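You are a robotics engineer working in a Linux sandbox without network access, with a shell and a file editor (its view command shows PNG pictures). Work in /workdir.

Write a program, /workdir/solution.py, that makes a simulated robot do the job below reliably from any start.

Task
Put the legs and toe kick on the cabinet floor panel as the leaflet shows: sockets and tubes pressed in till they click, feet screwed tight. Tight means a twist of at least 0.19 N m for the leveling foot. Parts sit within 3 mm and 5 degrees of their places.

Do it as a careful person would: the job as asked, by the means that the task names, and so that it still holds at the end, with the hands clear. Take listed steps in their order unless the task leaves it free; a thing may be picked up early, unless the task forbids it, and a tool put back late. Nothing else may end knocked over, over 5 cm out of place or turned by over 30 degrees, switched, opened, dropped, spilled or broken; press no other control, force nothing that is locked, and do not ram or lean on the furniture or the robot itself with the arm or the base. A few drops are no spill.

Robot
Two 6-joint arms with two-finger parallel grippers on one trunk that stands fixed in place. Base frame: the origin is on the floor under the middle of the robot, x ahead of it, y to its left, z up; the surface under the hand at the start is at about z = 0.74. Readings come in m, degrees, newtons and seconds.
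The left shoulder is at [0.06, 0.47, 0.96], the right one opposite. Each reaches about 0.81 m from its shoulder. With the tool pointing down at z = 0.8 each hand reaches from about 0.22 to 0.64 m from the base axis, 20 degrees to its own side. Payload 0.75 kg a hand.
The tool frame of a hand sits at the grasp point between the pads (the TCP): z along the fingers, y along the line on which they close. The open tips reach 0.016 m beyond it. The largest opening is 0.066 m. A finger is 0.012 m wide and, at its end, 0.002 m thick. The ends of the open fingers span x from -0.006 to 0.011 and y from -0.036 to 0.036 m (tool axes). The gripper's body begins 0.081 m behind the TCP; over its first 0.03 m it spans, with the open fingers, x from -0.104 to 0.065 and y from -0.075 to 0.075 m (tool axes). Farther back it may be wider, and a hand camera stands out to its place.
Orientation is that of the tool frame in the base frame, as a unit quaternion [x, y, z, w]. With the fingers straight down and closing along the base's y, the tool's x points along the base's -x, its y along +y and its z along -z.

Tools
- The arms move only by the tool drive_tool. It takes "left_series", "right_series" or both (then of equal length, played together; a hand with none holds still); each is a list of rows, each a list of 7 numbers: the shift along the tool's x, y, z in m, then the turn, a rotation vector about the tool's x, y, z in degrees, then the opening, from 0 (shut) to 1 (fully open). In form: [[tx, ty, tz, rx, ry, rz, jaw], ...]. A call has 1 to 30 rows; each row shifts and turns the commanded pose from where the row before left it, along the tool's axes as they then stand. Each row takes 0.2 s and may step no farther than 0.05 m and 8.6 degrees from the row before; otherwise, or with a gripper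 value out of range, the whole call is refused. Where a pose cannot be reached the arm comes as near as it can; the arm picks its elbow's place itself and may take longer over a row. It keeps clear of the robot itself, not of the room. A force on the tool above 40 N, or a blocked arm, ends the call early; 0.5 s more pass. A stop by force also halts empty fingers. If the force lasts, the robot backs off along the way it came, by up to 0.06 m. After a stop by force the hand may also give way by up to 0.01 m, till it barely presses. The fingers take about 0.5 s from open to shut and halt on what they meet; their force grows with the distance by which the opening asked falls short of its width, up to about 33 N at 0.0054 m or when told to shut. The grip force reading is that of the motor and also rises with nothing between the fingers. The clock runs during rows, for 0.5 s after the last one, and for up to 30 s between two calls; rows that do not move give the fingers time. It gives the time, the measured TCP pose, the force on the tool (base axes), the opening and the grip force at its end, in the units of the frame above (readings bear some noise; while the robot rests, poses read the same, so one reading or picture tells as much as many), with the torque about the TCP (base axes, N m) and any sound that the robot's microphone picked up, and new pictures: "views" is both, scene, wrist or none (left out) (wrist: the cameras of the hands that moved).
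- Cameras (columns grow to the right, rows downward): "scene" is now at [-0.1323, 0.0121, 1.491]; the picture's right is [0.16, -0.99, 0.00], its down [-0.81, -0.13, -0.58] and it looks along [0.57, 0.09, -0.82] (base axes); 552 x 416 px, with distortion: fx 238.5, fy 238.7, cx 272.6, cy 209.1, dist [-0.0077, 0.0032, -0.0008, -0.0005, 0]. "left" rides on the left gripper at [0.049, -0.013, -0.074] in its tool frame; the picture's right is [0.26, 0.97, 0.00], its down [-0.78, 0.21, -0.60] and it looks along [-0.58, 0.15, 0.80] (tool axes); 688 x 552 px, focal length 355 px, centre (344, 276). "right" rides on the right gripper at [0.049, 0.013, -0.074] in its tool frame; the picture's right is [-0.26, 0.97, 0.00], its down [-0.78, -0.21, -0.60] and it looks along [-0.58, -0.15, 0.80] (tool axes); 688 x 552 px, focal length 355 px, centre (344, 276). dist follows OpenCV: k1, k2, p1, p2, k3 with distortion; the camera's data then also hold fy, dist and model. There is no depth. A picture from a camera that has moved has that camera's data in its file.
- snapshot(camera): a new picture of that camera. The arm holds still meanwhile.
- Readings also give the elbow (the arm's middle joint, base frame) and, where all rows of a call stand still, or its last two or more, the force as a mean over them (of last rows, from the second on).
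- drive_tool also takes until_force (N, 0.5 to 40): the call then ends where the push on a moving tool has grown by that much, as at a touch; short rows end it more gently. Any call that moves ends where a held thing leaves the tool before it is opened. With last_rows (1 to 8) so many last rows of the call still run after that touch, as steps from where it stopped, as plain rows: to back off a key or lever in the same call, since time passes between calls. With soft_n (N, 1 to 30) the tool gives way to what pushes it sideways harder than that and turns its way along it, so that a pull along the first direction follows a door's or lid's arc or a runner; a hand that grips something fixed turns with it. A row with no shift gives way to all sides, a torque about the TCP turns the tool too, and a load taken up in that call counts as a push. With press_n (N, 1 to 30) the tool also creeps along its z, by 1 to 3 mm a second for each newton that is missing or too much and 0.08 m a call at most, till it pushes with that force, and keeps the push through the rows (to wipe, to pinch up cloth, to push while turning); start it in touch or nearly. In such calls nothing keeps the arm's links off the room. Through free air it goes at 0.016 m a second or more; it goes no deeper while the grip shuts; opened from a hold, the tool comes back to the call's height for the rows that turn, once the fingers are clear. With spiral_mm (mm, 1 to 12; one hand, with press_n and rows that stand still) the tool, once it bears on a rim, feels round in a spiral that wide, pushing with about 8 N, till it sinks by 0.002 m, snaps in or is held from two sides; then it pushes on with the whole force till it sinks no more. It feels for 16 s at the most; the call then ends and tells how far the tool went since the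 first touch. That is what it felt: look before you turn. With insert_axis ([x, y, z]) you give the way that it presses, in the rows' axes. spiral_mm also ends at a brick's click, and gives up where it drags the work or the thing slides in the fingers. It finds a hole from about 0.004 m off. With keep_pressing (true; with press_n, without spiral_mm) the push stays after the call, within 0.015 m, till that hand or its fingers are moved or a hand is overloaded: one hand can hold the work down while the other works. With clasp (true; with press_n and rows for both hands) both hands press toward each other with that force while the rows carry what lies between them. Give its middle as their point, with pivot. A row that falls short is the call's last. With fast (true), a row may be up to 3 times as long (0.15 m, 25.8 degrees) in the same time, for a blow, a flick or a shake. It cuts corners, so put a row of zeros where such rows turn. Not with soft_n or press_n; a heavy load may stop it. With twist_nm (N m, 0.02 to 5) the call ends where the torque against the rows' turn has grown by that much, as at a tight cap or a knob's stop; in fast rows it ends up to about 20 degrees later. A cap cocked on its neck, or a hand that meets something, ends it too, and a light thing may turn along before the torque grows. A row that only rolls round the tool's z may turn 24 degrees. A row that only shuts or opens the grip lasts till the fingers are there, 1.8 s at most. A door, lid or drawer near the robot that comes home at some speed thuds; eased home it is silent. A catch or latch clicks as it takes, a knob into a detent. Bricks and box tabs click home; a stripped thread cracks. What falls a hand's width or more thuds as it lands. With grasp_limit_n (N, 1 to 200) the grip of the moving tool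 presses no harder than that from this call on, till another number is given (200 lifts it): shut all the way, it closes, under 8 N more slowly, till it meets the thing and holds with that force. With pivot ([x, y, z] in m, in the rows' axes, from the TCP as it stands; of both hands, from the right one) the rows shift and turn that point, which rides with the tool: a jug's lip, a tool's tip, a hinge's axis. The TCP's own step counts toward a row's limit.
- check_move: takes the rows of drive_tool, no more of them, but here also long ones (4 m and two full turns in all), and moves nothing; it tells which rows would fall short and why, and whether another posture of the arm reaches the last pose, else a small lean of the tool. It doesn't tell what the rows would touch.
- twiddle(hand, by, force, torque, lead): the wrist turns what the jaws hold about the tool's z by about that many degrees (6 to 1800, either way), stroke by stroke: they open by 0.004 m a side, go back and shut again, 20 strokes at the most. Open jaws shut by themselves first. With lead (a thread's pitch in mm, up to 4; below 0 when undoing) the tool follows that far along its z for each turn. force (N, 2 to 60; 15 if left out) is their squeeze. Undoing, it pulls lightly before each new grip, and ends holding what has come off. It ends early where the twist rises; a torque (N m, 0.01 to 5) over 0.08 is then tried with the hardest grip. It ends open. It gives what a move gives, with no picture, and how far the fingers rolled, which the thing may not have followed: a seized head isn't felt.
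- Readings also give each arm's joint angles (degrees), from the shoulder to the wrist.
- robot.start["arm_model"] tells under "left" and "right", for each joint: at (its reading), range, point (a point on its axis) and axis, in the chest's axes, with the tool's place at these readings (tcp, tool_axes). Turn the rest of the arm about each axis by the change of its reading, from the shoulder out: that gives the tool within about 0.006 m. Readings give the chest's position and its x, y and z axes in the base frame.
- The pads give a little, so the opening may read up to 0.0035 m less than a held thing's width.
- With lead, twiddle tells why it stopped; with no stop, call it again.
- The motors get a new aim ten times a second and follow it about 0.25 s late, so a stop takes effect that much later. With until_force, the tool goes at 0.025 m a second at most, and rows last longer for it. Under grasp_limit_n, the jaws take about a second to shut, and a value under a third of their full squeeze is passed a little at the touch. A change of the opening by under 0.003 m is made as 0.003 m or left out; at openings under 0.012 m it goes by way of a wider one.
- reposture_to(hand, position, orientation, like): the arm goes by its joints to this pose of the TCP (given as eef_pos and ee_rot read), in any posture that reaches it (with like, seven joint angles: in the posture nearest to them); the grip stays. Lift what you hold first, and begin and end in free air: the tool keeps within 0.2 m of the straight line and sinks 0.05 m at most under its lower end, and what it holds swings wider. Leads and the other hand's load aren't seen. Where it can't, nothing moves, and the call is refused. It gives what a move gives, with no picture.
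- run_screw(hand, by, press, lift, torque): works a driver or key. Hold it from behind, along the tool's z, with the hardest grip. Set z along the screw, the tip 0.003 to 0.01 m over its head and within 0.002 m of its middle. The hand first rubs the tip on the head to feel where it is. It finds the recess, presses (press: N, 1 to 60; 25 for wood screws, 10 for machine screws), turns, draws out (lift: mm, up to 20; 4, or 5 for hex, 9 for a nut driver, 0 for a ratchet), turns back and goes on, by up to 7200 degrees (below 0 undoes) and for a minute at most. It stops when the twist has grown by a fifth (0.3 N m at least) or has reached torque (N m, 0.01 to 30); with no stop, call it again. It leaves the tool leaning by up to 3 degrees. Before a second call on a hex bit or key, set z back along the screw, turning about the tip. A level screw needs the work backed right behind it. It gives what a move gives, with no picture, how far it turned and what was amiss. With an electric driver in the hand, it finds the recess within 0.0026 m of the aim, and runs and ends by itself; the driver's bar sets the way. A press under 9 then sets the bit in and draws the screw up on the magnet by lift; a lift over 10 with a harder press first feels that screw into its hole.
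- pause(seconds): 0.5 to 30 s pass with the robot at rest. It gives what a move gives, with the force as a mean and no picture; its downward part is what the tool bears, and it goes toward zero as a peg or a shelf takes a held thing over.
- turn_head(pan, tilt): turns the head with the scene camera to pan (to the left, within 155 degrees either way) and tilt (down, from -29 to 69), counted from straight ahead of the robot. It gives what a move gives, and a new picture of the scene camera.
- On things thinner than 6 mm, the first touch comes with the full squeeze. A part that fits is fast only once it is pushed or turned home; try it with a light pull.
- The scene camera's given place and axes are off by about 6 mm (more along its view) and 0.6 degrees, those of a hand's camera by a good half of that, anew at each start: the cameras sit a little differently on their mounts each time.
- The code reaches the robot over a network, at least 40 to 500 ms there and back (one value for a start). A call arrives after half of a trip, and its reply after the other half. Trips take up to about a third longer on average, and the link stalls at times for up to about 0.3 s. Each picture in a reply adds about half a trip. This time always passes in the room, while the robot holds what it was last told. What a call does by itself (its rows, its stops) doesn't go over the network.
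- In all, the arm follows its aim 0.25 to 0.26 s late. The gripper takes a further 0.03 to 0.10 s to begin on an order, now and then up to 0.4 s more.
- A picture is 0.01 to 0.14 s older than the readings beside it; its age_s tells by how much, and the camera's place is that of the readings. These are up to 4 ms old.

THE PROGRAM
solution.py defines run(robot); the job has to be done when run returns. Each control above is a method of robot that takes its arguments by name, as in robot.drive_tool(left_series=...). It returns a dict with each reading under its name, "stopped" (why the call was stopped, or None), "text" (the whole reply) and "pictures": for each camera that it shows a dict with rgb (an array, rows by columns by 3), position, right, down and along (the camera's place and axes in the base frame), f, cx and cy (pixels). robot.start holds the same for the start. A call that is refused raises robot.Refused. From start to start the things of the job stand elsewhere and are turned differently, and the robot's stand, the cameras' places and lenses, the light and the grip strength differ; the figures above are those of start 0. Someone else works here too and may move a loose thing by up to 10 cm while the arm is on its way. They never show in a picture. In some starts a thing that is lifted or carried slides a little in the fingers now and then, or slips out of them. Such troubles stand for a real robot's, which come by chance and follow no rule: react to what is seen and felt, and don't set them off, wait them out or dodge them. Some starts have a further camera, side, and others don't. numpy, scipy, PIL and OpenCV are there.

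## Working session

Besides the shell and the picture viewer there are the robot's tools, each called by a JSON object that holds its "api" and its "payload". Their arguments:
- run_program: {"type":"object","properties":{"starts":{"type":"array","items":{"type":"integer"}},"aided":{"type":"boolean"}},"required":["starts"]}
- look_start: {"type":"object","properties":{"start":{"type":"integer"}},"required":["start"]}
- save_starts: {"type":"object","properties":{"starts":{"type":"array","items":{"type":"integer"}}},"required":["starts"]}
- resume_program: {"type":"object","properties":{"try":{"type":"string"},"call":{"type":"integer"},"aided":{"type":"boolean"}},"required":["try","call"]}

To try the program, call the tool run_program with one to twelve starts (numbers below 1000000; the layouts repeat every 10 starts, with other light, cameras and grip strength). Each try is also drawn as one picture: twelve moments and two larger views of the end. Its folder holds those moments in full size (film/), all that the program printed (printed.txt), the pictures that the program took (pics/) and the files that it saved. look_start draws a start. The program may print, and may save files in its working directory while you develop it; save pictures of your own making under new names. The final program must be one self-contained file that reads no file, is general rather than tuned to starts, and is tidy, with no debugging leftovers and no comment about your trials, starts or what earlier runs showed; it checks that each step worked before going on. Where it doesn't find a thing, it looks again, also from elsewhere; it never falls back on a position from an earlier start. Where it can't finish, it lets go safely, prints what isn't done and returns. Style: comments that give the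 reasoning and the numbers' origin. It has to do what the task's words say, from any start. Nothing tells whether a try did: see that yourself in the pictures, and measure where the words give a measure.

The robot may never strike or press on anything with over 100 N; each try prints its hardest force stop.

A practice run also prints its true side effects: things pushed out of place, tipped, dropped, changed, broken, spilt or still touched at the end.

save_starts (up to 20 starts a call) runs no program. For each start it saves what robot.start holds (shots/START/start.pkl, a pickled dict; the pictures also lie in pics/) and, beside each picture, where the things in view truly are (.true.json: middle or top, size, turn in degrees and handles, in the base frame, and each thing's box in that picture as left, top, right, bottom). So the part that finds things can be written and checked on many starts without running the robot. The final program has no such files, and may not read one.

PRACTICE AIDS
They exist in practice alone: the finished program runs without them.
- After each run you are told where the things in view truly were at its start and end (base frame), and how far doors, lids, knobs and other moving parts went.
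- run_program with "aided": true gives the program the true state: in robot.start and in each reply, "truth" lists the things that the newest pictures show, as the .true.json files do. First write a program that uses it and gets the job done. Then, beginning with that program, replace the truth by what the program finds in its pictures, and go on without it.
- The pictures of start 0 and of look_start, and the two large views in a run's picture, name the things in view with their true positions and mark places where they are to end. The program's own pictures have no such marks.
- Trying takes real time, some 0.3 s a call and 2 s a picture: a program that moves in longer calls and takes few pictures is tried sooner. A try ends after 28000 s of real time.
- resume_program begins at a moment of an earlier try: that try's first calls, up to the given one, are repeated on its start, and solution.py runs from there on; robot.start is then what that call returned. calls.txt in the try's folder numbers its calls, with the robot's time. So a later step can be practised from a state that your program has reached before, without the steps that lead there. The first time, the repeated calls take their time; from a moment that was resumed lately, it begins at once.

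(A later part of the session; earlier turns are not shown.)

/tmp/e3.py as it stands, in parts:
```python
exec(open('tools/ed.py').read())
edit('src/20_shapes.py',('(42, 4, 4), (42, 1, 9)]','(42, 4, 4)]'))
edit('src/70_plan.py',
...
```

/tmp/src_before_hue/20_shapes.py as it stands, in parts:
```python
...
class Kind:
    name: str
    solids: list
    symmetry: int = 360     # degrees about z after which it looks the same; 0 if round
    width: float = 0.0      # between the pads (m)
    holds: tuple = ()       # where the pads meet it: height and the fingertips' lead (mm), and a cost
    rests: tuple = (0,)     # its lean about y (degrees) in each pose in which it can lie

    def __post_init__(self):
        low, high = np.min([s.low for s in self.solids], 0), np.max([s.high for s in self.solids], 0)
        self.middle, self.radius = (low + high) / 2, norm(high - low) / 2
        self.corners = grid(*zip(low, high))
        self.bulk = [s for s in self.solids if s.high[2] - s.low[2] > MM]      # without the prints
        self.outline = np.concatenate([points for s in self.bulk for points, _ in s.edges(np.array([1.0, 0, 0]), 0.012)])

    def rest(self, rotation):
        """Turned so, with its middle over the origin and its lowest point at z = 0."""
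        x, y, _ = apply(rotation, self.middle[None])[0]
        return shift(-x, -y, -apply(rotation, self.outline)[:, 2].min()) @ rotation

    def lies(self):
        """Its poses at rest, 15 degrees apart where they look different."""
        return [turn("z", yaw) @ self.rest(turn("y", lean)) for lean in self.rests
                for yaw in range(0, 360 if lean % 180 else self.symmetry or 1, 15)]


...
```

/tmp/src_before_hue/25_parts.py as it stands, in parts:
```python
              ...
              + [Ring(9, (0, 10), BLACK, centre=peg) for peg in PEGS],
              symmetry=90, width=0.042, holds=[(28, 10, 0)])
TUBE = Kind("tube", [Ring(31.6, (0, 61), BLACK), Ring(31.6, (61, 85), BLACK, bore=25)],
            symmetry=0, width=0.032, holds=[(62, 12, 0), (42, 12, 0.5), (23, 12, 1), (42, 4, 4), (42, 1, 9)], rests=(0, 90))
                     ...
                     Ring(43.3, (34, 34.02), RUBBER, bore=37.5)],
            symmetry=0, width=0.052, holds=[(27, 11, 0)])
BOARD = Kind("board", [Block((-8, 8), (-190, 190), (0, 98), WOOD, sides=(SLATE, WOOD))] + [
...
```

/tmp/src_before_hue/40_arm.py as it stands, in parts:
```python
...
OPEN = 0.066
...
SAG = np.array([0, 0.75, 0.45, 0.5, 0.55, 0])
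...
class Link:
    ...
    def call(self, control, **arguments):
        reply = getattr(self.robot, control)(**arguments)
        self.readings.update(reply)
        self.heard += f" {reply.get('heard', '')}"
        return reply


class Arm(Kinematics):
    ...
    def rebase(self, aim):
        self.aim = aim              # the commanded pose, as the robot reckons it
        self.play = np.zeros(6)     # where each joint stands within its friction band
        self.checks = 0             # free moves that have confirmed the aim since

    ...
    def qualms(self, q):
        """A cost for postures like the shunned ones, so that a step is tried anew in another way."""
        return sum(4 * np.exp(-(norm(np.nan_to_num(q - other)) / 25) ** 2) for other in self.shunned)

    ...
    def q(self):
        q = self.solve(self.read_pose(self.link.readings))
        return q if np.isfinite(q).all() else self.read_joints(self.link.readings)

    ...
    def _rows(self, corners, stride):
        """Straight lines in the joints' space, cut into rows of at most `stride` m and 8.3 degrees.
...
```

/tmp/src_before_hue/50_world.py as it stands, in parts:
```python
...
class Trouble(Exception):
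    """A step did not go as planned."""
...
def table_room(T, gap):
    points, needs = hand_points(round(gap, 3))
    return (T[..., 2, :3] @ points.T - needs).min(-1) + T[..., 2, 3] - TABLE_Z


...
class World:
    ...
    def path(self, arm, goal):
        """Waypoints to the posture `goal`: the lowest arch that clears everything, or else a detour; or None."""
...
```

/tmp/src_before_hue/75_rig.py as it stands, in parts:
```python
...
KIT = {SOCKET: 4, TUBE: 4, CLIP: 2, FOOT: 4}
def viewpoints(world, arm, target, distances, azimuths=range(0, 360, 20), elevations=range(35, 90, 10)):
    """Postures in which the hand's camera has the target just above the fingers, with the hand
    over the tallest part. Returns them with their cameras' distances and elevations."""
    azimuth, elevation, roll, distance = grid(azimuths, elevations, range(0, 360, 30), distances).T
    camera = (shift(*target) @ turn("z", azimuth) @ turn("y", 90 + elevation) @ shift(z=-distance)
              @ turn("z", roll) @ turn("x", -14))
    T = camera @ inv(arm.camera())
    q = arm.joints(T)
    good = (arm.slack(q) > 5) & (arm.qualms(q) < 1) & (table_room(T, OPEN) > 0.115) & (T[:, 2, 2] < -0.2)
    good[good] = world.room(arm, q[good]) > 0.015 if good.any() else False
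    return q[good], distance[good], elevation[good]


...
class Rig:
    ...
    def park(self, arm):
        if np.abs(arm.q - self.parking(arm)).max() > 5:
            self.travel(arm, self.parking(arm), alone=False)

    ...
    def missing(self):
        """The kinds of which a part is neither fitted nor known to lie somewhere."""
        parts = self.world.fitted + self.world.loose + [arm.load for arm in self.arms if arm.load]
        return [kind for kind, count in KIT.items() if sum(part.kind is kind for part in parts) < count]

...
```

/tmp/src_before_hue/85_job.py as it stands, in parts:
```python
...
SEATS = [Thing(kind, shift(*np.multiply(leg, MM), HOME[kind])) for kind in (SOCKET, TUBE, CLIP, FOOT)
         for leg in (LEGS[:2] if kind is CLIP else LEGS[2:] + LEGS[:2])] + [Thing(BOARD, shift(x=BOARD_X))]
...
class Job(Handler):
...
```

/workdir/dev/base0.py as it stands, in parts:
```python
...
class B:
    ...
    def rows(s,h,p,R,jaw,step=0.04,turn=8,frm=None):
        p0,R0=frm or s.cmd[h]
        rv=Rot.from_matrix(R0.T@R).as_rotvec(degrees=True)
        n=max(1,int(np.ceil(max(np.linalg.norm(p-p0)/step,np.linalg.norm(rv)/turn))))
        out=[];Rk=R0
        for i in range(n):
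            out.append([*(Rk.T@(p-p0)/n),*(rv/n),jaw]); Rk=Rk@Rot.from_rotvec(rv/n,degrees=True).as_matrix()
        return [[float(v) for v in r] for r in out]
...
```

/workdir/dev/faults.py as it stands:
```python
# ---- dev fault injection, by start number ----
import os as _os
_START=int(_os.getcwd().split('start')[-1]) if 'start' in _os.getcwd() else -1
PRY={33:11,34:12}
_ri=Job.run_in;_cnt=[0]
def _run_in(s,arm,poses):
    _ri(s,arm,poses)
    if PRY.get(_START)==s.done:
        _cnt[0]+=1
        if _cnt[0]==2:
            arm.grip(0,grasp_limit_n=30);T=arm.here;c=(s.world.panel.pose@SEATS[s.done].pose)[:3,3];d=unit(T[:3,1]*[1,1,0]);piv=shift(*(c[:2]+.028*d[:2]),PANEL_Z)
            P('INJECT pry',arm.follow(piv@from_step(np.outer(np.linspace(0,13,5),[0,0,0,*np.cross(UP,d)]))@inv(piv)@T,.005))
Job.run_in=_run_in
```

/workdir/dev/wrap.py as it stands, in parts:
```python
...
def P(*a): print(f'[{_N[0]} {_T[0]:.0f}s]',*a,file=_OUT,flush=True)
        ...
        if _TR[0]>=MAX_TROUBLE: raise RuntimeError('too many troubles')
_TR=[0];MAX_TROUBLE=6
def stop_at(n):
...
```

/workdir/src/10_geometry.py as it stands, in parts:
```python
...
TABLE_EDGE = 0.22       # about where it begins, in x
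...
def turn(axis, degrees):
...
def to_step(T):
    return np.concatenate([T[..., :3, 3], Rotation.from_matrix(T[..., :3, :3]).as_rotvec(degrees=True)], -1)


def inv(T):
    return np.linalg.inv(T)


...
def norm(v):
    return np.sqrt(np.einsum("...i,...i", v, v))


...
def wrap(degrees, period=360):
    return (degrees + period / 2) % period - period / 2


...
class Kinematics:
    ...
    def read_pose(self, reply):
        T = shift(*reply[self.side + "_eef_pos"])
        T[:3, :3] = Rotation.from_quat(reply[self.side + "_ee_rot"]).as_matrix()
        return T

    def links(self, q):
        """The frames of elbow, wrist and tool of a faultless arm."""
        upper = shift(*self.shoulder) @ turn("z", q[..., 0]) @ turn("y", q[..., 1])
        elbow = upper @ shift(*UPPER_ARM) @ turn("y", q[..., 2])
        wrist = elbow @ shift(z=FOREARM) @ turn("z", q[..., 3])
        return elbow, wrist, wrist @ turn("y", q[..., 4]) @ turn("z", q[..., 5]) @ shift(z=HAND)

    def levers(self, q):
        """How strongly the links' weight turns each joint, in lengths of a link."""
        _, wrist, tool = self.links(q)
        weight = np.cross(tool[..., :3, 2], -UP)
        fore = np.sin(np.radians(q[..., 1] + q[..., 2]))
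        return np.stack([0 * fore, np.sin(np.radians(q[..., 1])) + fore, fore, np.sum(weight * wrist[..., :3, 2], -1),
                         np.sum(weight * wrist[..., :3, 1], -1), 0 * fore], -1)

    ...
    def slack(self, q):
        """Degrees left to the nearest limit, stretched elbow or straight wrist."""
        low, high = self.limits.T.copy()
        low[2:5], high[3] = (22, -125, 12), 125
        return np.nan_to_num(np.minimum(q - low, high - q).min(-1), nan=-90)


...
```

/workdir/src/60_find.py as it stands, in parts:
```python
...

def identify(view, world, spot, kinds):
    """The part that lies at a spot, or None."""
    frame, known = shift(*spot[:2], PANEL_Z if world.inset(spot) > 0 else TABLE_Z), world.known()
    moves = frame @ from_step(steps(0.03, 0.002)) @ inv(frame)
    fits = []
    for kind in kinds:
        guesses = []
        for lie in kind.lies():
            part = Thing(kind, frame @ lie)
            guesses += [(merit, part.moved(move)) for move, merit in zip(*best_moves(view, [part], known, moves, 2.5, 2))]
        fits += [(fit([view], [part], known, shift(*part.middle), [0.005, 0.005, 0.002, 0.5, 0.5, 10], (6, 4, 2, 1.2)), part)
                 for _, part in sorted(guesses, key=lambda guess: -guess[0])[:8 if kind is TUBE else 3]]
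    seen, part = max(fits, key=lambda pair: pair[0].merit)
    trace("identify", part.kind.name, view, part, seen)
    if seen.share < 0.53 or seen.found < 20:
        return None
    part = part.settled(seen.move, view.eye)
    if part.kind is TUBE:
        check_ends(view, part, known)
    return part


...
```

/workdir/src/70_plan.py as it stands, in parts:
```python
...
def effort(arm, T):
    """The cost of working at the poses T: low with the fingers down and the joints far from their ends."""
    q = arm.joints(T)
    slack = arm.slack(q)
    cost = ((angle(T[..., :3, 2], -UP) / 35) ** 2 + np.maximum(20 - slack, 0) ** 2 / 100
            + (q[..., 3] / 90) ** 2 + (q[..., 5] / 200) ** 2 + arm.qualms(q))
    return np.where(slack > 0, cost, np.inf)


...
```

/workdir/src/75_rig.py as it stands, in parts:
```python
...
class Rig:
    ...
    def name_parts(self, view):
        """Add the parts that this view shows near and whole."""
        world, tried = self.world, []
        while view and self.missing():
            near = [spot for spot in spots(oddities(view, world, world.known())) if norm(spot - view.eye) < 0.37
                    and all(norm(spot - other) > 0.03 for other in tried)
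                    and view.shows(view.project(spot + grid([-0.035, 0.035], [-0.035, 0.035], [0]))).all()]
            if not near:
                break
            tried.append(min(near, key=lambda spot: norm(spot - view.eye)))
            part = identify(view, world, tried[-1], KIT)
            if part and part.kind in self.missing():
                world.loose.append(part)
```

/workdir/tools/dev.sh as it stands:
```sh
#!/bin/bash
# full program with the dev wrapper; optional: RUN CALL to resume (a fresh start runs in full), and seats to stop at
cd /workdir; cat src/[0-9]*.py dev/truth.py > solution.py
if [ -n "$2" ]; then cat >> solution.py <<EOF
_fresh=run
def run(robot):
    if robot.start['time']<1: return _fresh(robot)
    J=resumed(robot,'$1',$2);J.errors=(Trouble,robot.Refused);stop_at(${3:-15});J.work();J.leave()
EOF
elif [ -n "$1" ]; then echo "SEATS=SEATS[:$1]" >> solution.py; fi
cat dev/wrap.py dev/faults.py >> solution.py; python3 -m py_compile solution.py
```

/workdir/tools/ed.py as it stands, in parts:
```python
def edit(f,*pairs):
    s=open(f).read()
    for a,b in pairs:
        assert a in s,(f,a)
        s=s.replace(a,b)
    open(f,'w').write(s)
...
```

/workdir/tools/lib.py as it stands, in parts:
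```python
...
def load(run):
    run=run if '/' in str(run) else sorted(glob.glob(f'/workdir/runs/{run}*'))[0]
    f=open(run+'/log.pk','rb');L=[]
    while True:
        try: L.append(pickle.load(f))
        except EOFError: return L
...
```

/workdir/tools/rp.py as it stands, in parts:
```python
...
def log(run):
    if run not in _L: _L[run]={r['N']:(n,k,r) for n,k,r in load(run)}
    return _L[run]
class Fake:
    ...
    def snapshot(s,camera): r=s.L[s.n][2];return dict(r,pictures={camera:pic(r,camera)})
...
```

```bash
cd /workdir && grep -n "42, 1" src/*.py; diff <(cat src/25_parts.py | head -12) /dev/null | head -3; sed -i "s#edit('src/20_shapes.py',('(42, 4#edit('src/25_parts.py',('(42, 4#" /tmp/e3.py && python3 /tmp/e3.py && python3 tools/p3.py 8 9 | cut -c1-170
```

```text
src/25_parts.py:14:            symmetry=0, width=0.032, holds=[(62, 12, 0), (42, 12, 0.5), (23, 12, 1), (42, 4, 4), (42, 1, 9)], rests=(0, 90))
1,12d0
< 
< 
    panel [(110, 0.66), (256, 0.99)]
LAYOUT 8
    == the socket at the rear right left 1.6 True 0.0 tilts 10.0 10.0
    == the socket at the rear left left 1.0 True 0.0 tilts 0.0 0.0
    == the socket at the front right left 1.0 True 0.0 tilts 0.0 0.0
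    == the socket at the front left left 1.2 True 0.0 tilts 0.0 0.0
    == make way board left 5.1 -5 [420. 720. 740.   0.   0. 105.]
    == drag tube left 7.0 10.2 [-33.  69.  38. -16.  34. -67.] [ -9.2   7.7  14.   31.3  86.  -31.3]
    == the tube at the rear right right 10.6 True 0.0 tilts 30.0 60.0
    == the tube at the rear left right 11.8 False 0.0 tilts 0.0 0.0
    == the tube at the rear left left 7.7 True 0.0 tilts 30.0 60.0
    == the tube at the front right right 12.0 False 0.0 tilts 30.0 60.0
    == the tube at the front right right 0.0 True 0.0 tilts 0.0 0.0
    == the tube at the front left left 22.7 False 0.0 tilts 31.0 18.0
    == the tube at the front left left 7.0 True 0.0 tilts 30.0 60.0
    == the clip at the front right left 0.4 True 0.0 tilts 0.0 0.0
    == the clip at the front left left 2.1 True 0.0 tilts 10.0 10.0
    == the foot at the rear right right 1.1 True 0.0 tilts 20.0 20.0
    strokes [(33, np.float64(0.0)), (15, np.float64(25.0))]
    == the foot at the rear left left 2.4 True 0.0 tilts 20.0 20.0
    strokes [(33, np.float64(0.0)), (0, 0)]
    == the foot at the front right right 0.0 True 0.0 tilts 0.0 0.0
    strokes [(33, np.float64(0.0)), (33, np.float64(0.0))]
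    == the foot at the front left right 4.9 False 0.0 tilts 0.0 0.0
    == the foot at the front left left 0.9 True 0.0 tilts 10.0 10.0
    strokes [(33, np.float64(0.0)), (0, 0)]
    == the board left 0.1 True 0 tilts 0.0 0.0
carries 20 18s
    panel [(98, 0.63), (258, 0.99)]
LAYOUT 9
    == the socket at the rear right left 1.0 True 0.0 tilts 0.0 0.0
    == the socket at the rear left left 1.0 True 0.0 tilts 0.0 0.0
    == the socket at the front right left 1.0 True 0.0 tilts 0.0 0.0
    == the socket at the front left left 1.5 True 0.0 tilts 10.0 10.0
    == make way board left 6.4 0 [388. 816. 740.   0.   0. 120.]
    == drag tube left 8.5 8.1 [-41.  69.  43.  36.  32. -58.] [-7.7  0.7  7.5  2.  45.  -4.7]
    == the tube at the rear right left 8.2 True 0.0 tilts 30.0 60.0
    == the tube at the rear left right 10.4 False 0.0 tilts 30.0 60.0
    == the tube at the rear left left 0.0 True 0.0 tilts 0.0 0.0
    == the tube at the front right right 12.7 False 0.0 tilts 30.0 60.0
    == the tube at the front right left 0.0 True 0.0 tilts 0.0 0.0
    == the tube at the front left left 19.9 False 0.0 tilts 40.0 40.0
    == the tube at the front left left 7.3 True 0.0 tilts 30.0 60.0
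    == the clip at the front right left 0.0 True 0.0 tilts 0.0 0.0
    == the clip at the front left left 0.3 True 0.0 tilts 0.0 0.0
    == the foot at the rear right left 0.8 True 0.0 tilts 10.0 10.0
    strokes [(33, np.float64(0.0)), (0, 0)]
    == the foot at the rear left left 3.5 True 0.0 tilts 30.0 30.0
    strokes [(33, np.float64(0.0)), (0, 0)]
    == the foot at the front right left 3.6 True 0.0 tilts 30.0 30.0
    strokes [(33, np.float64(0.0)), (0, 0)]
    == the foot at the front left right 4.7 False 0.0 tilts 20.0 20.0
    == the foot at the front left left 0.0 True 0.0 tilts 0.0 0.0
    strokes [(33, np.float64(0.0)), (0, 0)]
    == the board left 0.2 True 0 tilts 0.0 0.0
carries 20 20s
```

```bash
cd /workdir && cat > /tmp/e4.py <<'EOF'
exec(open('tools/ed.py').read())
edit('src/70_plan.py',
('''            + (q[..., 3] / 90) ** 2 + (q[..., 5] / 200) ** 2 + arm.qualms(q))
''','''            + np.maximum(q[..., 1] - arm.limits[1, 1] + 4, 0) ** 2 / 4      # the one hard stop that is ever met
            + (q[..., 3] / 90) ** 2 + (q[..., 5] / 200) ** 2 + arm.qualms(q))
'''))
edit('src/20_shapes.py',
('''    rests: tuple = (0,)     # its lean about y (degrees) in each pose in which it can lie
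''','''    rests: tuple = (0,)     # its lean about y (degrees) in each pose in which it can be set down
    tumbles: tuple = ()     # and in those in which it may end after a fall
'''),
('''    def lies(self):
        """Its poses at rest, 15 degrees apart where they look different."""
        return [turn("z", yaw) @ self.rest(turn("y", lean)) for lean in self.rests
''','''    def lies(self, fallen):
        """Its poses at rest, 15 degrees apart where they look different."""
        return [turn("z", yaw) @ self.rest(turn("y", lean)) for lean in self.rests + self.tumbles * fallen
'''))
edit('src/25_parts.py',
('symmetry=90, width=0.042, holds=[(28, 10, 0)])','symmetry=90, width=0.042, holds=[(28, 10, 0)], tumbles=(67, 106))'),
('symmetry=0, width=0.052, holds=[(27, 11, 0)])','symmetry=0, width=0.052, holds=[(27, 11, 0)], tumbles=(55.5, 90))'))
edit('src/60_find.py',
('''def identify(view, world, spot, kinds):
    """The part that lies at a spot, or None."""
''','''def identify(view, world, spot, kinds, fallen=()):
    """The part that lies at a spot, or None. Those of the `fallen` kinds may have tipped over."""
'''),
('for lie in kind.lies():','for lie in kind.lies(kind in fallen):'),
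('[:8 if kind is TUBE else 3]]','[:8 if kind is TUBE or kind in fallen else 3]]'))
edit('src/75_rig.py',
('part = identify(view, world, tried[-1], KIT)','part = identify(view, world, tried[-1], KIT, [] if world.table is None else self.missing())'))
EOF
python3 /tmp/e4.py && cat > /tmp/r6.py <<'EOF'
exec(open('tools/rp.py').read())
L=log('024_start39')
for n in (4,6,8):
    r=L[n][2];print(n,r['left_eef_pos'],np.delete(r['left_joint angles'],2),r['left_elbow'],r['left_ee_rot'])
print(L[8][2]['text'][:400])
EOF
python3 /tmp/r6.py; cat tools/sub.sh tools/slips.py
```

```text
4 [0.3747, 0.3263, 0.9255] [24.1 17.2 96.1  0.8 88.9  0. ] [0.1931, 0.411, 1.2289] [0.203, 0.96, 0.033, -0.189]
6 [0.1918, 0.3295, 0.9147] [ 89.3  -8.3 145.5 -41.8  77.5  16.7] [0.0601, 0.4551, 1.2653] [0.671, 0.614, 0.408, 0.08]
8 [0.1873, 0.4044, 0.8963] [ 58.3  -5.9 142.9 -22.1  80.3   7. ] [0.0752, 0.4461, 1.2651] [0.485, 0.799, 0.311, -0.172]
time: 21.8
left_eef_pos: [0.1873, 0.4044, 0.8963]
left_ee_rot: [0.485, 0.799, 0.311, -0.172]
left_ft_force: [-1.8, 1.4, -0.4]
left_wrist_torque: [-0.05, -0.09, 0.01]
left_finger_gap: 0.0661
left_grasp_force: 0.1
left_joint angles: [58.3, -5.9, 0.0, 142.9, -22.1, 80.3, 7.0]
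left_elbow: [0.0752, 0.4461, 1.2651]
left hand out of reach, approached as far as the arm can: row 6 (row 6: the arm would mee
#!/bin/bash
# dev program with a subset of the seats, e.g. tools/sub.sh 2,3,6,7,8,9,14
cd /workdir; cat src/[0-9]*.py dev/truth.py > solution.py
echo "SEATS=[SEATS[i] for i in ($1,)]" >> solution.py
cat dev/wrap.py dev/faults.py >> solution.py; python3 -m py_compile solution.py
import sys,glob,re,numpy as np
for d in sorted(sum([glob.glob(f'/workdir/runs/{a}*') for a in sys.argv[1:]],[])):
    first=False;o=[];cnt=0
    for l in open(d+'/out.txt'):
        if 'gripped' in l: first=True;cnt+=1
        m=re.match(r'\[(\d+) \S+ held (\w+) share (\S+) n (\d+) \[(.*?)\]',l)
        if m and m[2]!='board':
            v=np.array(m[5].split(),float)
            if np.abs(v[:3]).max()>(3.5 if first else 1.5) or np.abs(v[3:5]).max()>(5 if first else 3) or float(m[3])<.65: o.append(f"{m[1]}{'f' if first else ''} {m[2]} {m[3]} {v.round().astype(int).tolist()}")
            first=False
        if 'left the tool' in l and 'TROUBLE' in l: o.append(l[:6]+' OUT')
    print(d[-7:],cnt,'; '.join(o))
```

```bash
cd /workdir && python3 - <<'EOF'
exec(open('tools/ed.py').read())
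edit('src/75_rig.py',('''    good = (arm.slack(q) > 5) & (arm.qualms(q) < 1) & (table_room(T, OPEN) > 0.115) & (T[:, 2, 2] < -0.2)
''','''    good = ((arm.slack(q) > 5) & (arm.qualms(q) < 1) & (table_room(T, OPEN) > 0.115)
            & (T[:, 2, 2] < -0.2) & (T[:, 0, 3] > TABLE_EDGE))
'''))
edit('dev/wrap.py',('MAX_TROUBLE=6','MAX_TROUBLE=14'))
open('dev/faults.py','a').write('''
# drops in mid carry: seat index -> share of the way
DROP={41:{1:.5,10:.4},42:{8:.5,11:.7},43:{2:.75,12:.3},44:{9:.35,13:.55},46:{0:.3,5:.6,10:.8}}.get(_START,{})
_tv=Job.travel
def _travel(s,arm,q,alone=True):
    if arm.load and s.done in DROP and arm.load.kind is SEATS[s.done].kind:
        for o in s.arms:
            if o is not arm: s.park(o)
        f=DROP.pop(s.done);way=s.world.path(arm,q);rows=arm._rows(np.array([arm.q,*way]),.04);k=max(int(len(rows)*f),1);rows=rows[:k+3][:30];k=min(k,len(rows)-1)
        aims=np.concatenate([[arm.aim],arm.links(rows-SAG*arm.levers(rows))[2]]);R=to_step(inv(aims[:-1])@aims[1:]);R[:,:3]*=np.minimum(1,.049/norm(R[:,:3]))[:,None];R[:,3:]*=np.minimum(1,8.5/norm(R[:,3:]))[:,None]
        r=s.link.call('drive_tool',**{arm.side+'_series':[[*map(float,x),(arm.gap+.008)/OPEN*(i>=k-1)] for i,x in enumerate(R)]});arm.rebase(arm.read_pose(r));arm.opening=arm.gap
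        P('INJECT drop',arm.load.kind.name,arm.links(rows[k])[2][:3,3]);raise Trouble('dropped')
    return _tv(s,arm,q,alone)
Job.travel=_travel
_sv=Job.survey
def _survey(s):
    _sv(s);r=s.link.robot.snapshot(camera='scene');T=r.get('truth',[]);T=T['things'] if isinstance(T,dict) else T
    P('   tipped',[(t['name'],t['centre'],t['tilt']) for t in T if t['tilt']>8 and not('tube' in t['name'] and t['tilt']>80)],'missing',[k.name for k in s.missing()])
Job.survey=_survey
''')
EOF
sed -i 's/(arm.gap+.008)\/OPEN\*(i>=k-1)/min(arm.gap+.008,OPEN)\/OPEN*(i>=k-1)/' dev/faults.py; tools/dev.sh; cp -r src /tmp/src_025; python3 tools/p3.py 5 2>&1 | grep -E "drag|way|clip|FAIL|carries"
```

```text
    == make way board left 12.5 -15 [ 388.  528.  740.   -0.   -0. -150.]
    == the clip at the front right left 1.5 True 0.0 tilts 10.0 10.0
    == the clip at the front left left 15.7 False 0.0 tilts 50.0 50.0
    == the clip at the front left left 1.7 True 0.0 tilts 0.0 0.0
carries 21 12s
```

{"api": "run_program", "payload": {"starts": [40,41,42,43,44,45,46,47,48,49], "aided": true}}

```text
start 40: the program ran to its end; ended at 1410 s after 899 calls; force stops 0; side effects: none; picture: runs/025_start40/film.png
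truly, at the start (base frame, m): cabinet floor panel middle [0.362, 0.261, 0.749], turned -87.0 degrees; toe kick clip middle [0.56, 0.536, 0.757], turned 7.0 degrees; toe kick clip middle [0.522, 0.625, 0.757], turned 150.0 degrees; toe kick board middle [0.54, 0.238, 0.789], turned -92.0 degrees; leg socket middle [0.41, 0.617, 0.759], turned 141.0 degrees; leg tube middle [0.46, -0.125, 0.755], turned 24.0 degrees; leveling foot middle [0.285, -0.077, 0.757], turned -24.0 degrees; leg socket middle [0.479, 0.515, 0.759], turned -111.0 degrees; leg tube middle [0.378, -0.063, 0.755], turned 160.0 degrees; leveling foot middle [0.295, -0.194, 0.757], turned -67.0 degrees; leg socket middle [0.295, 0.515, 0.759], turned -70.0 degrees; leg tube middle [0.618, 0.068, 0.755], turned -102.0 degrees; leveling foot middle [0.67, 0.21, 0.757], turned 82.0 degrees; leg socket middle [0.299, 0.673, 0.759], turned -129.0 degrees; leg tube middle [0.628, -0.092, 0.755], turned 179.0 degrees; leveling foot middle [0.283, 0.008, 0.757], turned -122.0 degrees
truly, at the end (base frame, m): cabinet floor panel middle [0.36, 0.262, 0.749], turned -87.0 degrees; toe kick clip middle [0.293, 0.123, 0.803], turned -87.0 degrees; toe kick board middle [0.252, 0.254, 0.807], turned -87.0 degrees; leg socket middle [0.448, 0.131, 0.766], turned 93.0 degrees; leg tube middle [0.436, 0.4, 0.806], turned -103.0 degrees; leveling foot middle [0.436, 0.4, 0.845], turned 25.0 degrees; leg tube middle [0.448, 0.131, 0.806], turned 123.0 degrees; leveling foot middle [0.301, 0.124, 0.845], turned 11.0 degrees; leg tube middle [0.301, 0.124, 0.806], turned -42.0 degrees; leveling foot middle [0.288, 0.393, 0.845], turned -125.0 degrees; leg socket middle [0.436, 0.4, 0.766], turned -177.0 degrees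; leg tube middle [0.288, 0.393, 0.806], turned -132.0 degrees; leveling foot middle [0.448, 0.131, 0.845], turned -103.0 degrees
The legs and the toe kick are on.

start 41: the program ran to its end; ended at 2541 s after 1426 calls; force stops 0; side effects: none; picture: runs/025_start41/film.png
truly, at the start (base frame, m): cabinet floor panel middle [0.425, 0.2, 0.749], turned -90.0 degrees; toe kick clip middle [0.309, 0.465, 0.757], turned -108.0 degrees; toe kick clip middle [0.41, 0.454, 0.757], turned -57.0 degrees; toe kick board middle [0.642, 0.173, 0.789], turned -100.0 degrees; leg socket middle [0.445, 0.597, 0.759], turned 78.0 degrees; leg tube middle [0.324, -0.242, 0.755], turned -22.0 degrees; leveling foot middle [0.537, -0.167, 0.757], turned -157.0 degrees; leg socket middle [0.296, 0.552, 0.759], turned -86.0 degrees; leg tube middle [0.335, -0.078, 0.755], turned 76.0 degrees; leveling foot middle [0.407, -0.239, 0.757], turned 152.0 degrees; leg socket middle [0.56, 0.485, 0.759], turned 61.0 degrees; leg tube middle [0.425, -0.141, 0.755], turned -96.0 degrees; leveling foot middle [0.533, -0.077, 0.757], turned 31.0 degrees; leg socket middle [0.325, 0.688, 0.759], turned 153.0 degrees; leg tube middle [0.57, -0.279, 0.755], turned -113.0 degrees; leveling foot middle [0.639, -0.138, 0.757], turned -89.0 degrees
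truly, at the end (base frame, m): cabinet floor panel middle [0.422, 0.2, 0.749], turned -90.0 degrees; toe kick clip middle [0.348, 0.064, 0.803], turned -90.0 degrees; toe kick board middle [0.315, 0.199, 0.807], turned -90.0 degrees; leg tube middle [0.356, 0.335, 0.806], turned -150.0 degrees; leveling foot middle [0.356, 0.335, 0.845], turned 20.0 degrees; leg socket middle [0.504, 0.334, 0.766], turned 180.0 degrees; leg tube middle [0.504, 0.334, 0.806], turned -150.0 degrees; leveling foot middle [0.504, 0.334, 0.845], turned -132.0 degrees; leg socket middle [0.504, 0.064, 0.766], turned 0.0 degrees; leg tube middle [0.356, 0.065, 0.806], turned -120.0 degrees; leveling foot middle [0.504, 0.064, 0.845], turned -14.0 degrees; leg tube middle [0.504, 0.064, 0.806], turned 119.0 degrees; leveling foot middle [0.356, 0.065, 0.845], turned -75.0 degrees
While fitting the socket at the rear left: dropped
While fitting the socket at the front left: the socket is not where it was
While fitting the foot at the rear right: dropped
While fitting the foot at the front left: no foot is to be found
The legs and the toe kick are on.

start 42: the program ran to its end; ended at 2150 s after 1032 calls; force stops 0; side effects: none; picture: runs/025_start42/film.png
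truly, at the start (base frame, m): cabinet floor panel middle [0.416, 0.133, 0.749], turned -92.0 degrees; toe kick clip middle [0.385, 0.479, 0.757], turned -2.0 degrees; toe kick clip middle [0.434, 0.601, 0.757], turned -79.0 degrees; toe kick board middle [0.613, 0.223, 0.789], turned -84.0 degrees; leg socket middle [0.322, 0.388, 0.759], turned -13.0 degrees; leg tube middle [0.675, -0.247, 0.755], turned -21.0 degrees; leveling foot middle [0.412, -0.125, 0.757], turned -76.0 degrees; leg socket middle [0.299, 0.483, 0.759], turned 61.0 degrees; leg tube middle [0.599, -0.349, 0.755], turned -107.0 degrees; leveling foot middle [0.634, -0.142, 0.757], turned 113.0 degrees; leg socket middle [0.477, 0.469, 0.759], turned 83.0 degrees; leg tube middle [0.636, -0.047, 0.755], turned -104.0 degrees; leveling foot middle [0.545, -0.162, 0.757], turned -128.0 degrees; leg socket middle [0.561, 0.485, 0.759], turned 168.0 degrees; leg tube middle [0.467, -0.268, 0.755], turned 58.0 degrees; leveling foot middle [0.311, -0.202, 0.757], turned -27.0 degrees
truly, at the end (base frame, m): cabinet floor panel middle [0.416, 0.133, 0.749], turned -92.0 degrees; toe kick clip middle [0.385, 0.479, 0.757], turned -2.0 degrees; toe kick clip middle [0.434, 0.601, 0.757], turned -79.0 degrees; toe kick board middle [0.613, 0.223, 0.789], turned -84.0 degrees; leg socket middle [0.502, 0.265, 0.767], turned -2.0 degrees; leg tube middle [0.675, -0.247, 0.755], turned -21.0 degrees; leveling foot middle [0.412, -0.125, 0.757], turned -76.0 degrees; leg socket middle [0.346, 0.0, 0.767], turned -2.0 degrees; leg tube middle [0.599, -0.349, 0.755], turned -107.0 degrees; leveling foot middle [0.634, -0.142, 0.757], turned 113.0 degrees; leg socket middle [0.493, -0.004, 0.767],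 turned -92.0 degrees; leg tube middle [0.636, -0.047, 0.755], turned -104.0 degrees; leveling foot middle [0.545, -0.162, 0.757], turned -128.0 degrees; leg socket middle [0.561, 0.485, 0.759], turned 168.0 degrees; leg tube middle [0.467, -0.268, 0.755], turned 58.0 degrees; leveling foot middle [0.311, -0.202, 0.757], turned -27.0 degrees
While fitting the socket at the front left: the socket is not where it was
While fitting the socket at the front left: no socket is to be found
While fitting the socket at the front left: the socket is not where it was
While fitting the socket at the front left: no socket is to be found
While fitting the socket at the front left: no socket is to be found
While fitting the socket at the front left: no socket is to be found
While fitting the socket at the front left: the socket is not where it was
While fitting the socket at the front left: no socket is to be found
While fitting the socket at the front left: no socket is to be found
While fitting the socket at the front left: the socket is not where it was
While fitting the socket at the front left: no socket is to be found
While fitting the socket at the front left: no socket is to be found
While fitting the socket at the front left: no socket is to be found
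While fitting the socket at the front left: no hand can bring the socket at the front left
CRASH                   ^^^^^^^^^^^^^^^^^^^^^^^^^^^^^^^^^^^^^^^
RuntimeError: too many troubles

start 43: the program ran to its end; ended at 3403 s after 1788 calls; force stops 0; side effects: none; picture: runs/025_start43/film.png
truly, at the start (base frame, m): cabinet floor panel middle [0.406, 0.228, 0.749], turned -91.0 degrees; toe kick clip middle [0.587, 0.629, 0.757], turned -155.0 degrees; toe kick clip middle [0.587, 0.463, 0.757], turned -3.0 degrees; toe kick board middle [0.636, 0.148, 0.789], turned -98.0 degrees; leg socket middle [0.333, 0.523, 0.759], turned -90.0 degrees; leg tube middle [0.387, -0.009, 0.755], turned 85.0 degrees; leveling foot middle [0.534, -0.025, 0.757], turned 161.0 degrees; leg socket middle [0.293, 0.652, 0.759], turned -78.0 degrees; leg tube middle [0.312, -0.285, 0.755], turned 59.0 degrees; leveling foot middle [0.352, -0.11, 0.757], turned -99.0 degrees; leg socket middle [0.429, 0.504, 0.759], turned -153.0 degrees; leg tube middle [0.466, -0.126, 0.755], turned -178.0 degrees; leveling foot middle [0.623, -0.119, 0.757], turned -153.0 degrees; leg socket middle [0.42, 0.593, 0.759], turned -107.0 degrees; leg tube middle [0.445, -0.251, 0.755], turned 69.0 degrees; leveling foot middle [0.614, -0.238, 0.757], turned 110.0 degrees
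truly, at the end (base frame, m): cabinet floor panel middle [0.402, 0.229, 0.749], turned -91.0 degrees; toe kick clip middle [0.329, 0.365, 0.803], turned -91.0 degrees; toe kick clip middle [0.326, 0.096, 0.803], turned -90.0 degrees; toe kick board middle [0.636, 0.148, 0.789], turned -98.0 degrees; leg socket middle [0.334, 0.095, 0.766], turned 179.0 degrees; leg tube middle [0.339, 0.365, 0.806], turned -136.0 degrees; leveling foot middle [0.548, -0.023, 0.759], turned 147.0 degrees; leg socket middle [0.339, 0.365, 0.766], turned 179.0 degrees; leg tube middle [0.482, 0.092, 0.806], turned 164.0 degrees; leveling foot middle [0.482, 0.092, 0.845], turned -84.0 degrees; leg socket middle [0.487, 0.362, 0.766], turned 179.0 degrees; leg tube middle [0.334, 0.095, 0.806], turned -166.0 degrees; leveling foot middle [0.334, 0.095, 0.845], turned -64.0 degrees; leg socket middle [0.482, 0.092, 0.766], turned 179.0 degrees; leg tube middle [0.487, 0.362, 0.806], turned -150.0 degrees; leveling foot middle [0.487, 0.362, 0.845], turned -144.0 degrees
While fitting the socket at the front right: dropped
While fitting the foot at the front right: dropped
While fitting the foot at the front left: no foot is to be found
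While fitting the foot at the front left: no foot is to be found
While fitting the foot at the front left: no foot is to be found
While fitting the foot at the front left: no foot is to be found
While fitting the foot at the front left: no foot is to be found
While fitting the foot at the front left: no foot is to be found
While fitting the foot at the front left: no foot is to be found
While fitting the foot at the front left: no foot is to be found
While fitting the foot at the front left: no foot is to be found
While fitting the foot at the front left: no foot is to be found
While fitting the foot at the front left: no foot is to be found
While fitting the foot at the front left: no foot is to be found
CRASH                   ^^^^^^^^^^^^^^^^^^^^^^^^^^^^^^^^^^^^^^^
RuntimeError: too many troubles

start 44: the program ran to its end; ended at 1978 s after 1160 calls; force stops 0; side effects: none; picture: runs/025_start44/film.png
truly, at the start (base frame, m): cabinet floor panel middle [0.419, 0.224, 0.749], turned -91.0 degrees; toe kick clip middle [0.584, 0.487, 0.757], turned 70.0 degrees; toe kick clip middle [0.476, 0.654, 0.757], turned -71.0 degrees; toe kick board middle [0.659, 0.174, 0.789], turned 88.0 degrees; leg socket middle [0.294, 0.499, 0.759], turned 173.0 degrees; leg tube middle [0.317, -0.077, 0.755], turned 1.0 degrees; leveling foot middle [0.438, -0.028, 0.757], turned 90.0 degrees; leg socket middle [0.385, 0.468, 0.759], turned 170.0 degrees; leg tube middle [0.567, -0.157, 0.755], turned 52.0 degrees; leveling foot middle [0.375, -0.191, 0.757], turned -173.0 degrees; leg socket middle [0.492, 0.5, 0.759], turned 173.0 degrees; leg tube middle [0.398, -0.106, 0.755], turned 71.0 degrees; leveling foot middle [0.574, -0.244, 0.757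], turned -3.0 degrees; leg socket middle [0.367, 0.686, 0.759], turned 164.0 degrees; leg tube middle [0.391, -0.293, 0.755], turned -84.0 degrees; leveling foot middle [0.673, -0.181, 0.757], turned 78.0 degrees
truly, at the end (base frame, m): cabinet floor panel middle [0.395, 0.239, 0.749], turned -97.0 degrees; toe kick clip middle [0.305, 0.115, 0.803], turned -97.0 degrees; toe kick board middle [0.289, 0.252, 0.807], turned -97.0 degrees; leg tube middle [0.493, 0.363, 0.806], turned 175.0 degrees; leveling foot middle [0.459, 0.095, 0.845], turned 97.0 degrees; leg socket middle [0.493, 0.363, 0.766], turned 173.0 degrees; leg tube middle [0.346, 0.381, 0.806], turned -134.0 degrees; leveling foot middle [0.493, 0.363, 0.845], turned -107.0 degrees; leg socket middle [0.459, 0.095, 0.767], turned 83.0 degrees; leg tube middle [0.459, 0.095, 0.806], turned 113.0 degrees; leveling foot middle [0.312, 0.113, 0.845], turned 20.0 degrees; leg socket middle [0.312, 0.113, 0.766], turned 83.0 degrees; leg tube middle [0.312, 0.113, 0.806], turned -60.0 degrees; leveling foot middle [0.346, 0.381, 0.845], turned 161.0 degrees
While fitting the clip at the front left: dropped
While fitting the foot at the rear right: the foot can't be made out
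While fitting the foot at the front left: dropped
The legs and the toe kick are on.

start 45: the program ran to its end; ended at 2398 s after 1242 calls; force stops 0; side effects: none; picture: runs/025_start45/film.png
truly, at the start (base frame, m): cabinet floor panel middle [0.425, 0.1, 0.749], turned -90.0 degrees; toe kick clip middle [0.679, 0.095, 0.757], turned 115.0 degrees; toe kick clip middle [0.505, 0.495, 0.757], turned -78.0 degrees; toe kick board middle [0.601, 0.1, 0.789], turned -90.0 degrees; leg socket middle [0.406, 0.459, 0.759], turned -68.0 degrees; leg tube middle [0.462, -0.247, 0.755], turned -152.0 degrees; leveling foot middle [0.553, -0.201, 0.757], turned -149.0 degrees; leg socket middle [0.328, 0.37, 0.759], turned -160.0 degrees; leg tube middle [0.351, -0.124, 0.755], turned 80.0 degrees; leveling foot middle [0.656, -0.146, 0.757], turned -42.0 degrees; leg socket middle [0.393, 0.608, 0.759], turned 96.0 degrees; leg tube middle [0.355, -0.179, 0.755], turned -111.0 degrees; leveling foot middle [0.331, -0.25, 0.757], turned -71.0 degrees; leg socket middle [0.538, 0.415, 0.759], turned 1.0 degrees; leg tube middle [0.351, -0.337, 0.755], turned 103.0 degrees; leveling foot middle [0.513, -0.375, 0.757], turned 39.0 degrees
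truly, at the end (base frame, m): cabinet floor panel middle [0.418, 0.1, 0.749], turned -91.0 degrees; toe kick clip middle [0.343, -0.035, 0.803], turned -88.0 degrees; toe kick board middle [0.311, 0.1, 0.807], turned -90.0 degrees; leg socket middle [0.502, 0.234, 0.766], turned -91.0 degrees; leg tube middle [0.499, -0.036, 0.806], turned 179.0 degrees; leveling foot middle [0.499, -0.036, 0.845], turned -135.0 degrees; leg tube middle [0.502, 0.234, 0.806], turned -133.0 degrees; leveling foot middle [0.354, 0.235, 0.845], turned -10.0 degrees; leg tube middle [0.351, -0.035, 0.806], turned -136.0 degrees; leveling foot middle [0.351, -0.035, 0.845], turned -58.0 degrees; leg socket middle [0.499, -0.036, 0.766], turned -91.0 degrees; leg tube middle [0.354, 0.235, 0.806], turned -142.0 degrees; leveling foot middle [0.502, 0.234, 0.845], turned 82.0 degrees
While fitting the tube at the rear right: the tube is not where it was
While fitting the tube at the rear left: the tube is not where it was
The legs and the toe kick are on.

start 46: the program ran to its end; ended at 1963 s after 835 calls; force stops 2, the hardest at 41 N; side effects: none; picture: runs/025_start46/film.png
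truly, at the start (base frame, m): cabinet floor panel middle [0.421, 0.152, 0.749], turned -90.0 degrees; toe kick clip middle [0.557, 0.438, 0.757], turned -74.0 degrees; toe kick clip middle [0.505, 0.579, 0.757], turned 149.0 degrees; toe kick board middle [0.651, 0.099, 0.789], turned 105.0 degrees; leg socket middle [0.333, 0.639, 0.759], turned -50.0 degrees; leg tube middle [0.531, -0.299, 0.755], turned -68.0 degrees; leveling foot middle [0.519, -0.093, 0.757], turned 87.0 degrees; leg socket middle [0.314, 0.436, 0.759], turned -130.0 degrees; leg tube middle [0.38, -0.198, 0.755], turned 87.0 degrees; leveling foot middle [0.405, -0.103, 0.757], turned 130.0 degrees; leg socket middle [0.443, 0.417, 0.759], turned -60.0 degrees; leg tube middle [0.333, -0.282, 0.755], turned 124.0 degrees; leveling foot middle [0.579, -0.177, 0.757], turned 161.0 degrees; leg socket middle [0.413, 0.536, 0.759], turned -50.0 degrees; leg tube middle [0.409, -0.282, 0.755], turned -41.0 degrees; leveling foot middle [0.48, -0.218, 0.757], turned -121.0 degrees
truly, at the end (base frame, m): cabinet floor panel middle [0.42, 0.145, 0.749], turned -91.0 degrees; toe kick clip middle [0.505, 0.579, 0.757], turned 149.0 degrees; toe kick board middle [0.651, 0.099, 0.789], turned 105.0 degrees; leg socket middle [0.504, 0.279, 0.766], turned 179.0 degrees; leg tube middle [0.475, -0.22, 0.79], turned -117.0 degrees; leveling foot middle [0.519, -0.093, 0.757], turned 87.0 degrees; leg socket middle [0.353, 0.01, 0.767], turned 179.0 degrees; leg tube middle [0.5, 0.009, 0.806], turned -121.0 degrees; leveling foot middle [0.405, -0.103, 0.757], turned 130.0 degrees; leg socket middle [0.356, 0.28, 0.767], turned -91.0 degrees; leg tube middle [0.504, 0.279, 0.806], turned 155.0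 degrees; leveling foot middle [0.579, -0.177, 0.757], turned 161.0 degrees; leg socket middle [0.501, 0.009, 0.767], turned 179.0 degrees; leg tube middle [0.353, 0.01, 0.806], turned 30.0 degrees; leveling foot middle [0.477, -0.216, 0.757], turned -124.0 degrees
While fitting the socket at the rear right: dropped
While fitting the socket at the rear left: the fingers missed the socket
While fitting the socket at the front left: the socket is not where it was
While fitting the socket at the front left: the socket is not where it was
While fitting the socket at the front left: the socket is not where it was
While fitting the socket at the front left: the socket is not where it was
While fitting the socket at the front left: the fingers missed the socket
While fitting the tube at the rear left: dropped
While fitting the tube at the rear left: the foot is not where it was
While fitting the tube at the front left: the fingers missed the tube
While fitting the tube at the front left: the tube lies the other way round
While fitting the tube at the front left: the tube is not where it was
While fitting the tube at the front left: the fingers missed the tube
While fitting the tube at the front left: the fingers missed the tube
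CRASH                   ^^^^^^^^^^^^^^^^^^^^^^^^^^^^^^^^^^^^^^^
RuntimeError: too many troubles

start 47: the program ran to its end; ended at 2158 s after 1194 calls; force stops 0; side effects: none; picture: runs/025_start47/film.png
truly, at the start (base frame, m): cabinet floor panel middle [0.425, 0.2, 0.749], turned -90.0 degrees; toe kick clip middle [0.61, 0.52, 0.757], turned 58.0 degrees; toe kick clip middle [0.516, 0.547, 0.757], turned 170.0 degrees; toe kick board middle [0.691, 0.175, 0.789], turned -88.0 degrees; leg socket middle [0.329, 0.517, 0.759], turned -111.0 degrees; leg tube middle [0.389, -0.041, 0.755], turned 137.0 degrees; leveling foot middle [0.5, -0.035, 0.757], turned 89.0 degrees; leg socket middle [0.419, 0.536, 0.759], turned 160.0 degrees; leg tube middle [0.521, -0.127, 0.755], turned 158.0 degrees; leveling foot middle [0.366, -0.238, 0.757], turned -143.0 degrees; leg socket middle [0.658, 0.601, 0.759], turned 92.0 degrees; leg tube middle [0.62, 0.054, 0.755], turned -120.0 degrees; leveling foot middle [0.493, -0.291, 0.757], turned -84.0 degrees; leg socket middle [0.454, 0.656, 0.759], turned 33.0 degrees; leg tube middle [0.334, -0.147, 0.755], turned 131.0 degrees; leveling foot middle [0.669, -0.175, 0.757], turned 119.0 degrees
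truly, at the end (base frame, m): cabinet floor panel middle [0.418, 0.203, 0.749], turned -90.0 degrees; toe kick board middle [0.311, 0.203, 0.807], turned -90.0 degrees; leg tube middle [0.351, 0.069, 0.806], turned -45.0 degrees; leveling foot middle [0.499, 0.068, 0.845], turned 58.0 degrees; leg socket middle [0.351, 0.069, 0.766], turned 90.0 degrees; leg tube middle [0.352, 0.339, 0.806], turned -149.0 degrees; leveling foot middle [0.351, 0.069, 0.845], turned -167.0 degrees; leg socket middle [0.499, 0.068, 0.766], turned 0.0 degrees; leg tube middle [0.499, 0.068, 0.806], turned -73.0 degrees; leveling foot middle [0.501, 0.338, 0.845], turned -40.0 degrees; leg socket middle [0.501, 0.338, 0.766], turned 0.0 degrees; leg tube middle [0.501, 0.338, 0.806], turned -149.0 degrees; leveling foot middle [0.352, 0.339, 0.846], turned -107.0 degrees
The legs and the toe kick are on.

start 48: the program ran to its end; ended at 2372 s after 1202 calls; force stops 0; side effects: none; picture: runs/025_start48/film.png
truly, at the start (base frame, m): cabinet floor panel middle [0.356, 0.166, 0.749], turned -92.0 degrees; toe kick clip middle [0.516, 0.488, 0.757], turned 120.0 degrees; toe kick clip middle [0.254, 0.49, 0.757], turned 86.0 degrees; toe kick board middle [0.54, 0.154, 0.789], turned -89.0 degrees; leg socket middle [0.312, 0.412, 0.759], turned -110.0 degrees; leg tube middle [0.576, -0.173, 0.755], turned -143.0 degrees; leveling foot middle [0.459, -0.167, 0.757], turned -66.0 degrees; leg socket middle [0.359, 0.526, 0.759], turned 109.0 degrees; leg tube middle [0.449, -0.072, 0.755], turned -107.0 degrees; leveling foot middle [0.285, -0.135, 0.757], turned 11.0 degrees; leg socket middle [0.407, 0.412, 0.759], turned 111.0 degrees; leg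 tube middle [0.664, 0.066, 0.755], turned 133.0 degrees; leveling foot middle [0.3, -0.298, 0.757], turned -117.0 degrees; leg socket middle [0.487, 0.572, 0.759], turned 107.0 degrees; leg tube middle [0.515, -0.268, 0.755], turned 96.0 degrees; leveling foot middle [0.51, -0.34, 0.757], turned 158.0 degrees
truly, at the end (base frame, m): cabinet floor panel middle [0.351, 0.17, 0.749], turned -92.0 degrees; toe kick clip middle [0.274, 0.037, 0.803], turned -91.0 degrees; toe kick clip middle [0.281, 0.307, 0.803], turned -91.0 degrees; toe kick board middle [0.243, 0.172, 0.807], turned -92.0 degrees; leg tube middle [0.281, 0.036, 0.806], turned -90.0 degrees; leveling foot middle [0.429, 0.033, 0.845], turned -67.0 degrees; leg tube middle [0.429, 0.033, 0.806], turned -167.0 degrees; leveling foot middle [0.436, 0.302, 0.845], turned 40.0 degrees; leg socket middle [0.436, 0.302, 0.766], turned 88.0 degrees; leg tube middle [0.288, 0.306, 0.806], turned -125.0 degrees; leveling foot middle [0.288, 0.306, 0.845], turned -151.0 degrees; leg socket middle [0.429, 0.033, 0.766], turned 88.0 degrees; leg tube middle [0.436, 0.302, 0.806], turned -32.0 degrees; leveling foot middle [0.281, 0.036, 0.845], turned -140.0 degrees
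While fitting the tube at the rear right: the board is not where it was
While fitting the clip at the front left: row 4 (row 4: the arm would meet the robot's body; short by 0.004 m and 7.0 degrees)
While fitting the clip at the front left: there is no room to set the clip down
The legs and the toe kick are on.

start 49: the program ran to its end; ended at 1539 s after 971 calls; force stops 0; side effects: none; picture: runs/025_start49/film.png
truly, at the start (base frame, m): cabinet floor panel middle [0.357, 0.36, 0.749], turned -89.0 degrees; toe kick clip middle [0.568, 0.667, 0.757], turned 0.0 degrees; toe kick clip middle [0.373, 0.682, 0.757], turned -22.0 degrees; toe kick board middle [0.53, 0.251, 0.789], turned -90.0 degrees; leg socket middle [0.468, 0.698, 0.759], turned -83.0 degrees; leg tube middle [0.324, 0.039, 0.755], turned 46.0 degrees; leveling foot middle [0.445, -0.067, 0.757], turned 15.0 degrees; leg socket middle [0.256, 0.727, 0.759], turned -57.0 degrees; leg tube middle [0.669, 0.045, 0.755], turned 80.0 degrees; leveling foot middle [0.627, 0.126, 0.757], turned 165.0 degrees; leg socket middle [0.433, 0.8, 0.759], turned 70.0 degrees; leg tube middle [0.576, -0.033, 0.755], turned -91.0 degrees; leveling foot middle [0.643, 0.329, 0.757], turned -57.0 degrees; leg socket middle [0.482, 0.615, 0.759], turned 85.0 degrees; leg tube middle [0.43, 0.107, 0.755], turned -101.0 degrees; leveling foot middle [0.56, -0.136, 0.757], turned 1.0 degrees
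truly, at the end (base frame, m): cabinet floor panel middle [0.349, 0.364, 0.749], turned -91.0 degrees; toe kick clip middle [0.277, 0.5, 0.803], turned -91.0 degrees; toe kick clip middle [0.274, 0.23, 0.803], turned -91.0 degrees; toe kick board middle [0.241, 0.365, 0.807], turned -91.0 degrees; leg socket middle [0.433, 0.498, 0.766], turned -91.0 degrees; leg tube middle [0.433, 0.498, 0.806], turned -121.0 degrees; leveling foot middle [0.433, 0.498, 0.845], turned -121.0 degrees; leg socket middle [0.285, 0.5, 0.766], turned -91.0 degrees; leg tube middle [0.285, 0.5, 0.806], turned -17.0 degrees; leveling foot middle [0.282, 0.23, 0.845], turned -46.0 degrees; leg socket middle [0.429, 0.228, 0.766], turned -1.0 degrees; leg tube middle [0.282, 0.23, 0.806], turned -150.0 degrees; leveling foot middle [0.429, 0.228, 0.845], turned -73.0 degrees; leg tube middle [0.429, 0.228, 0.806], turned 150.0 degrees; leveling foot middle [0.285, 0.5, 0.845], turned 90.0 degrees
The legs and the toe kick are on.
```

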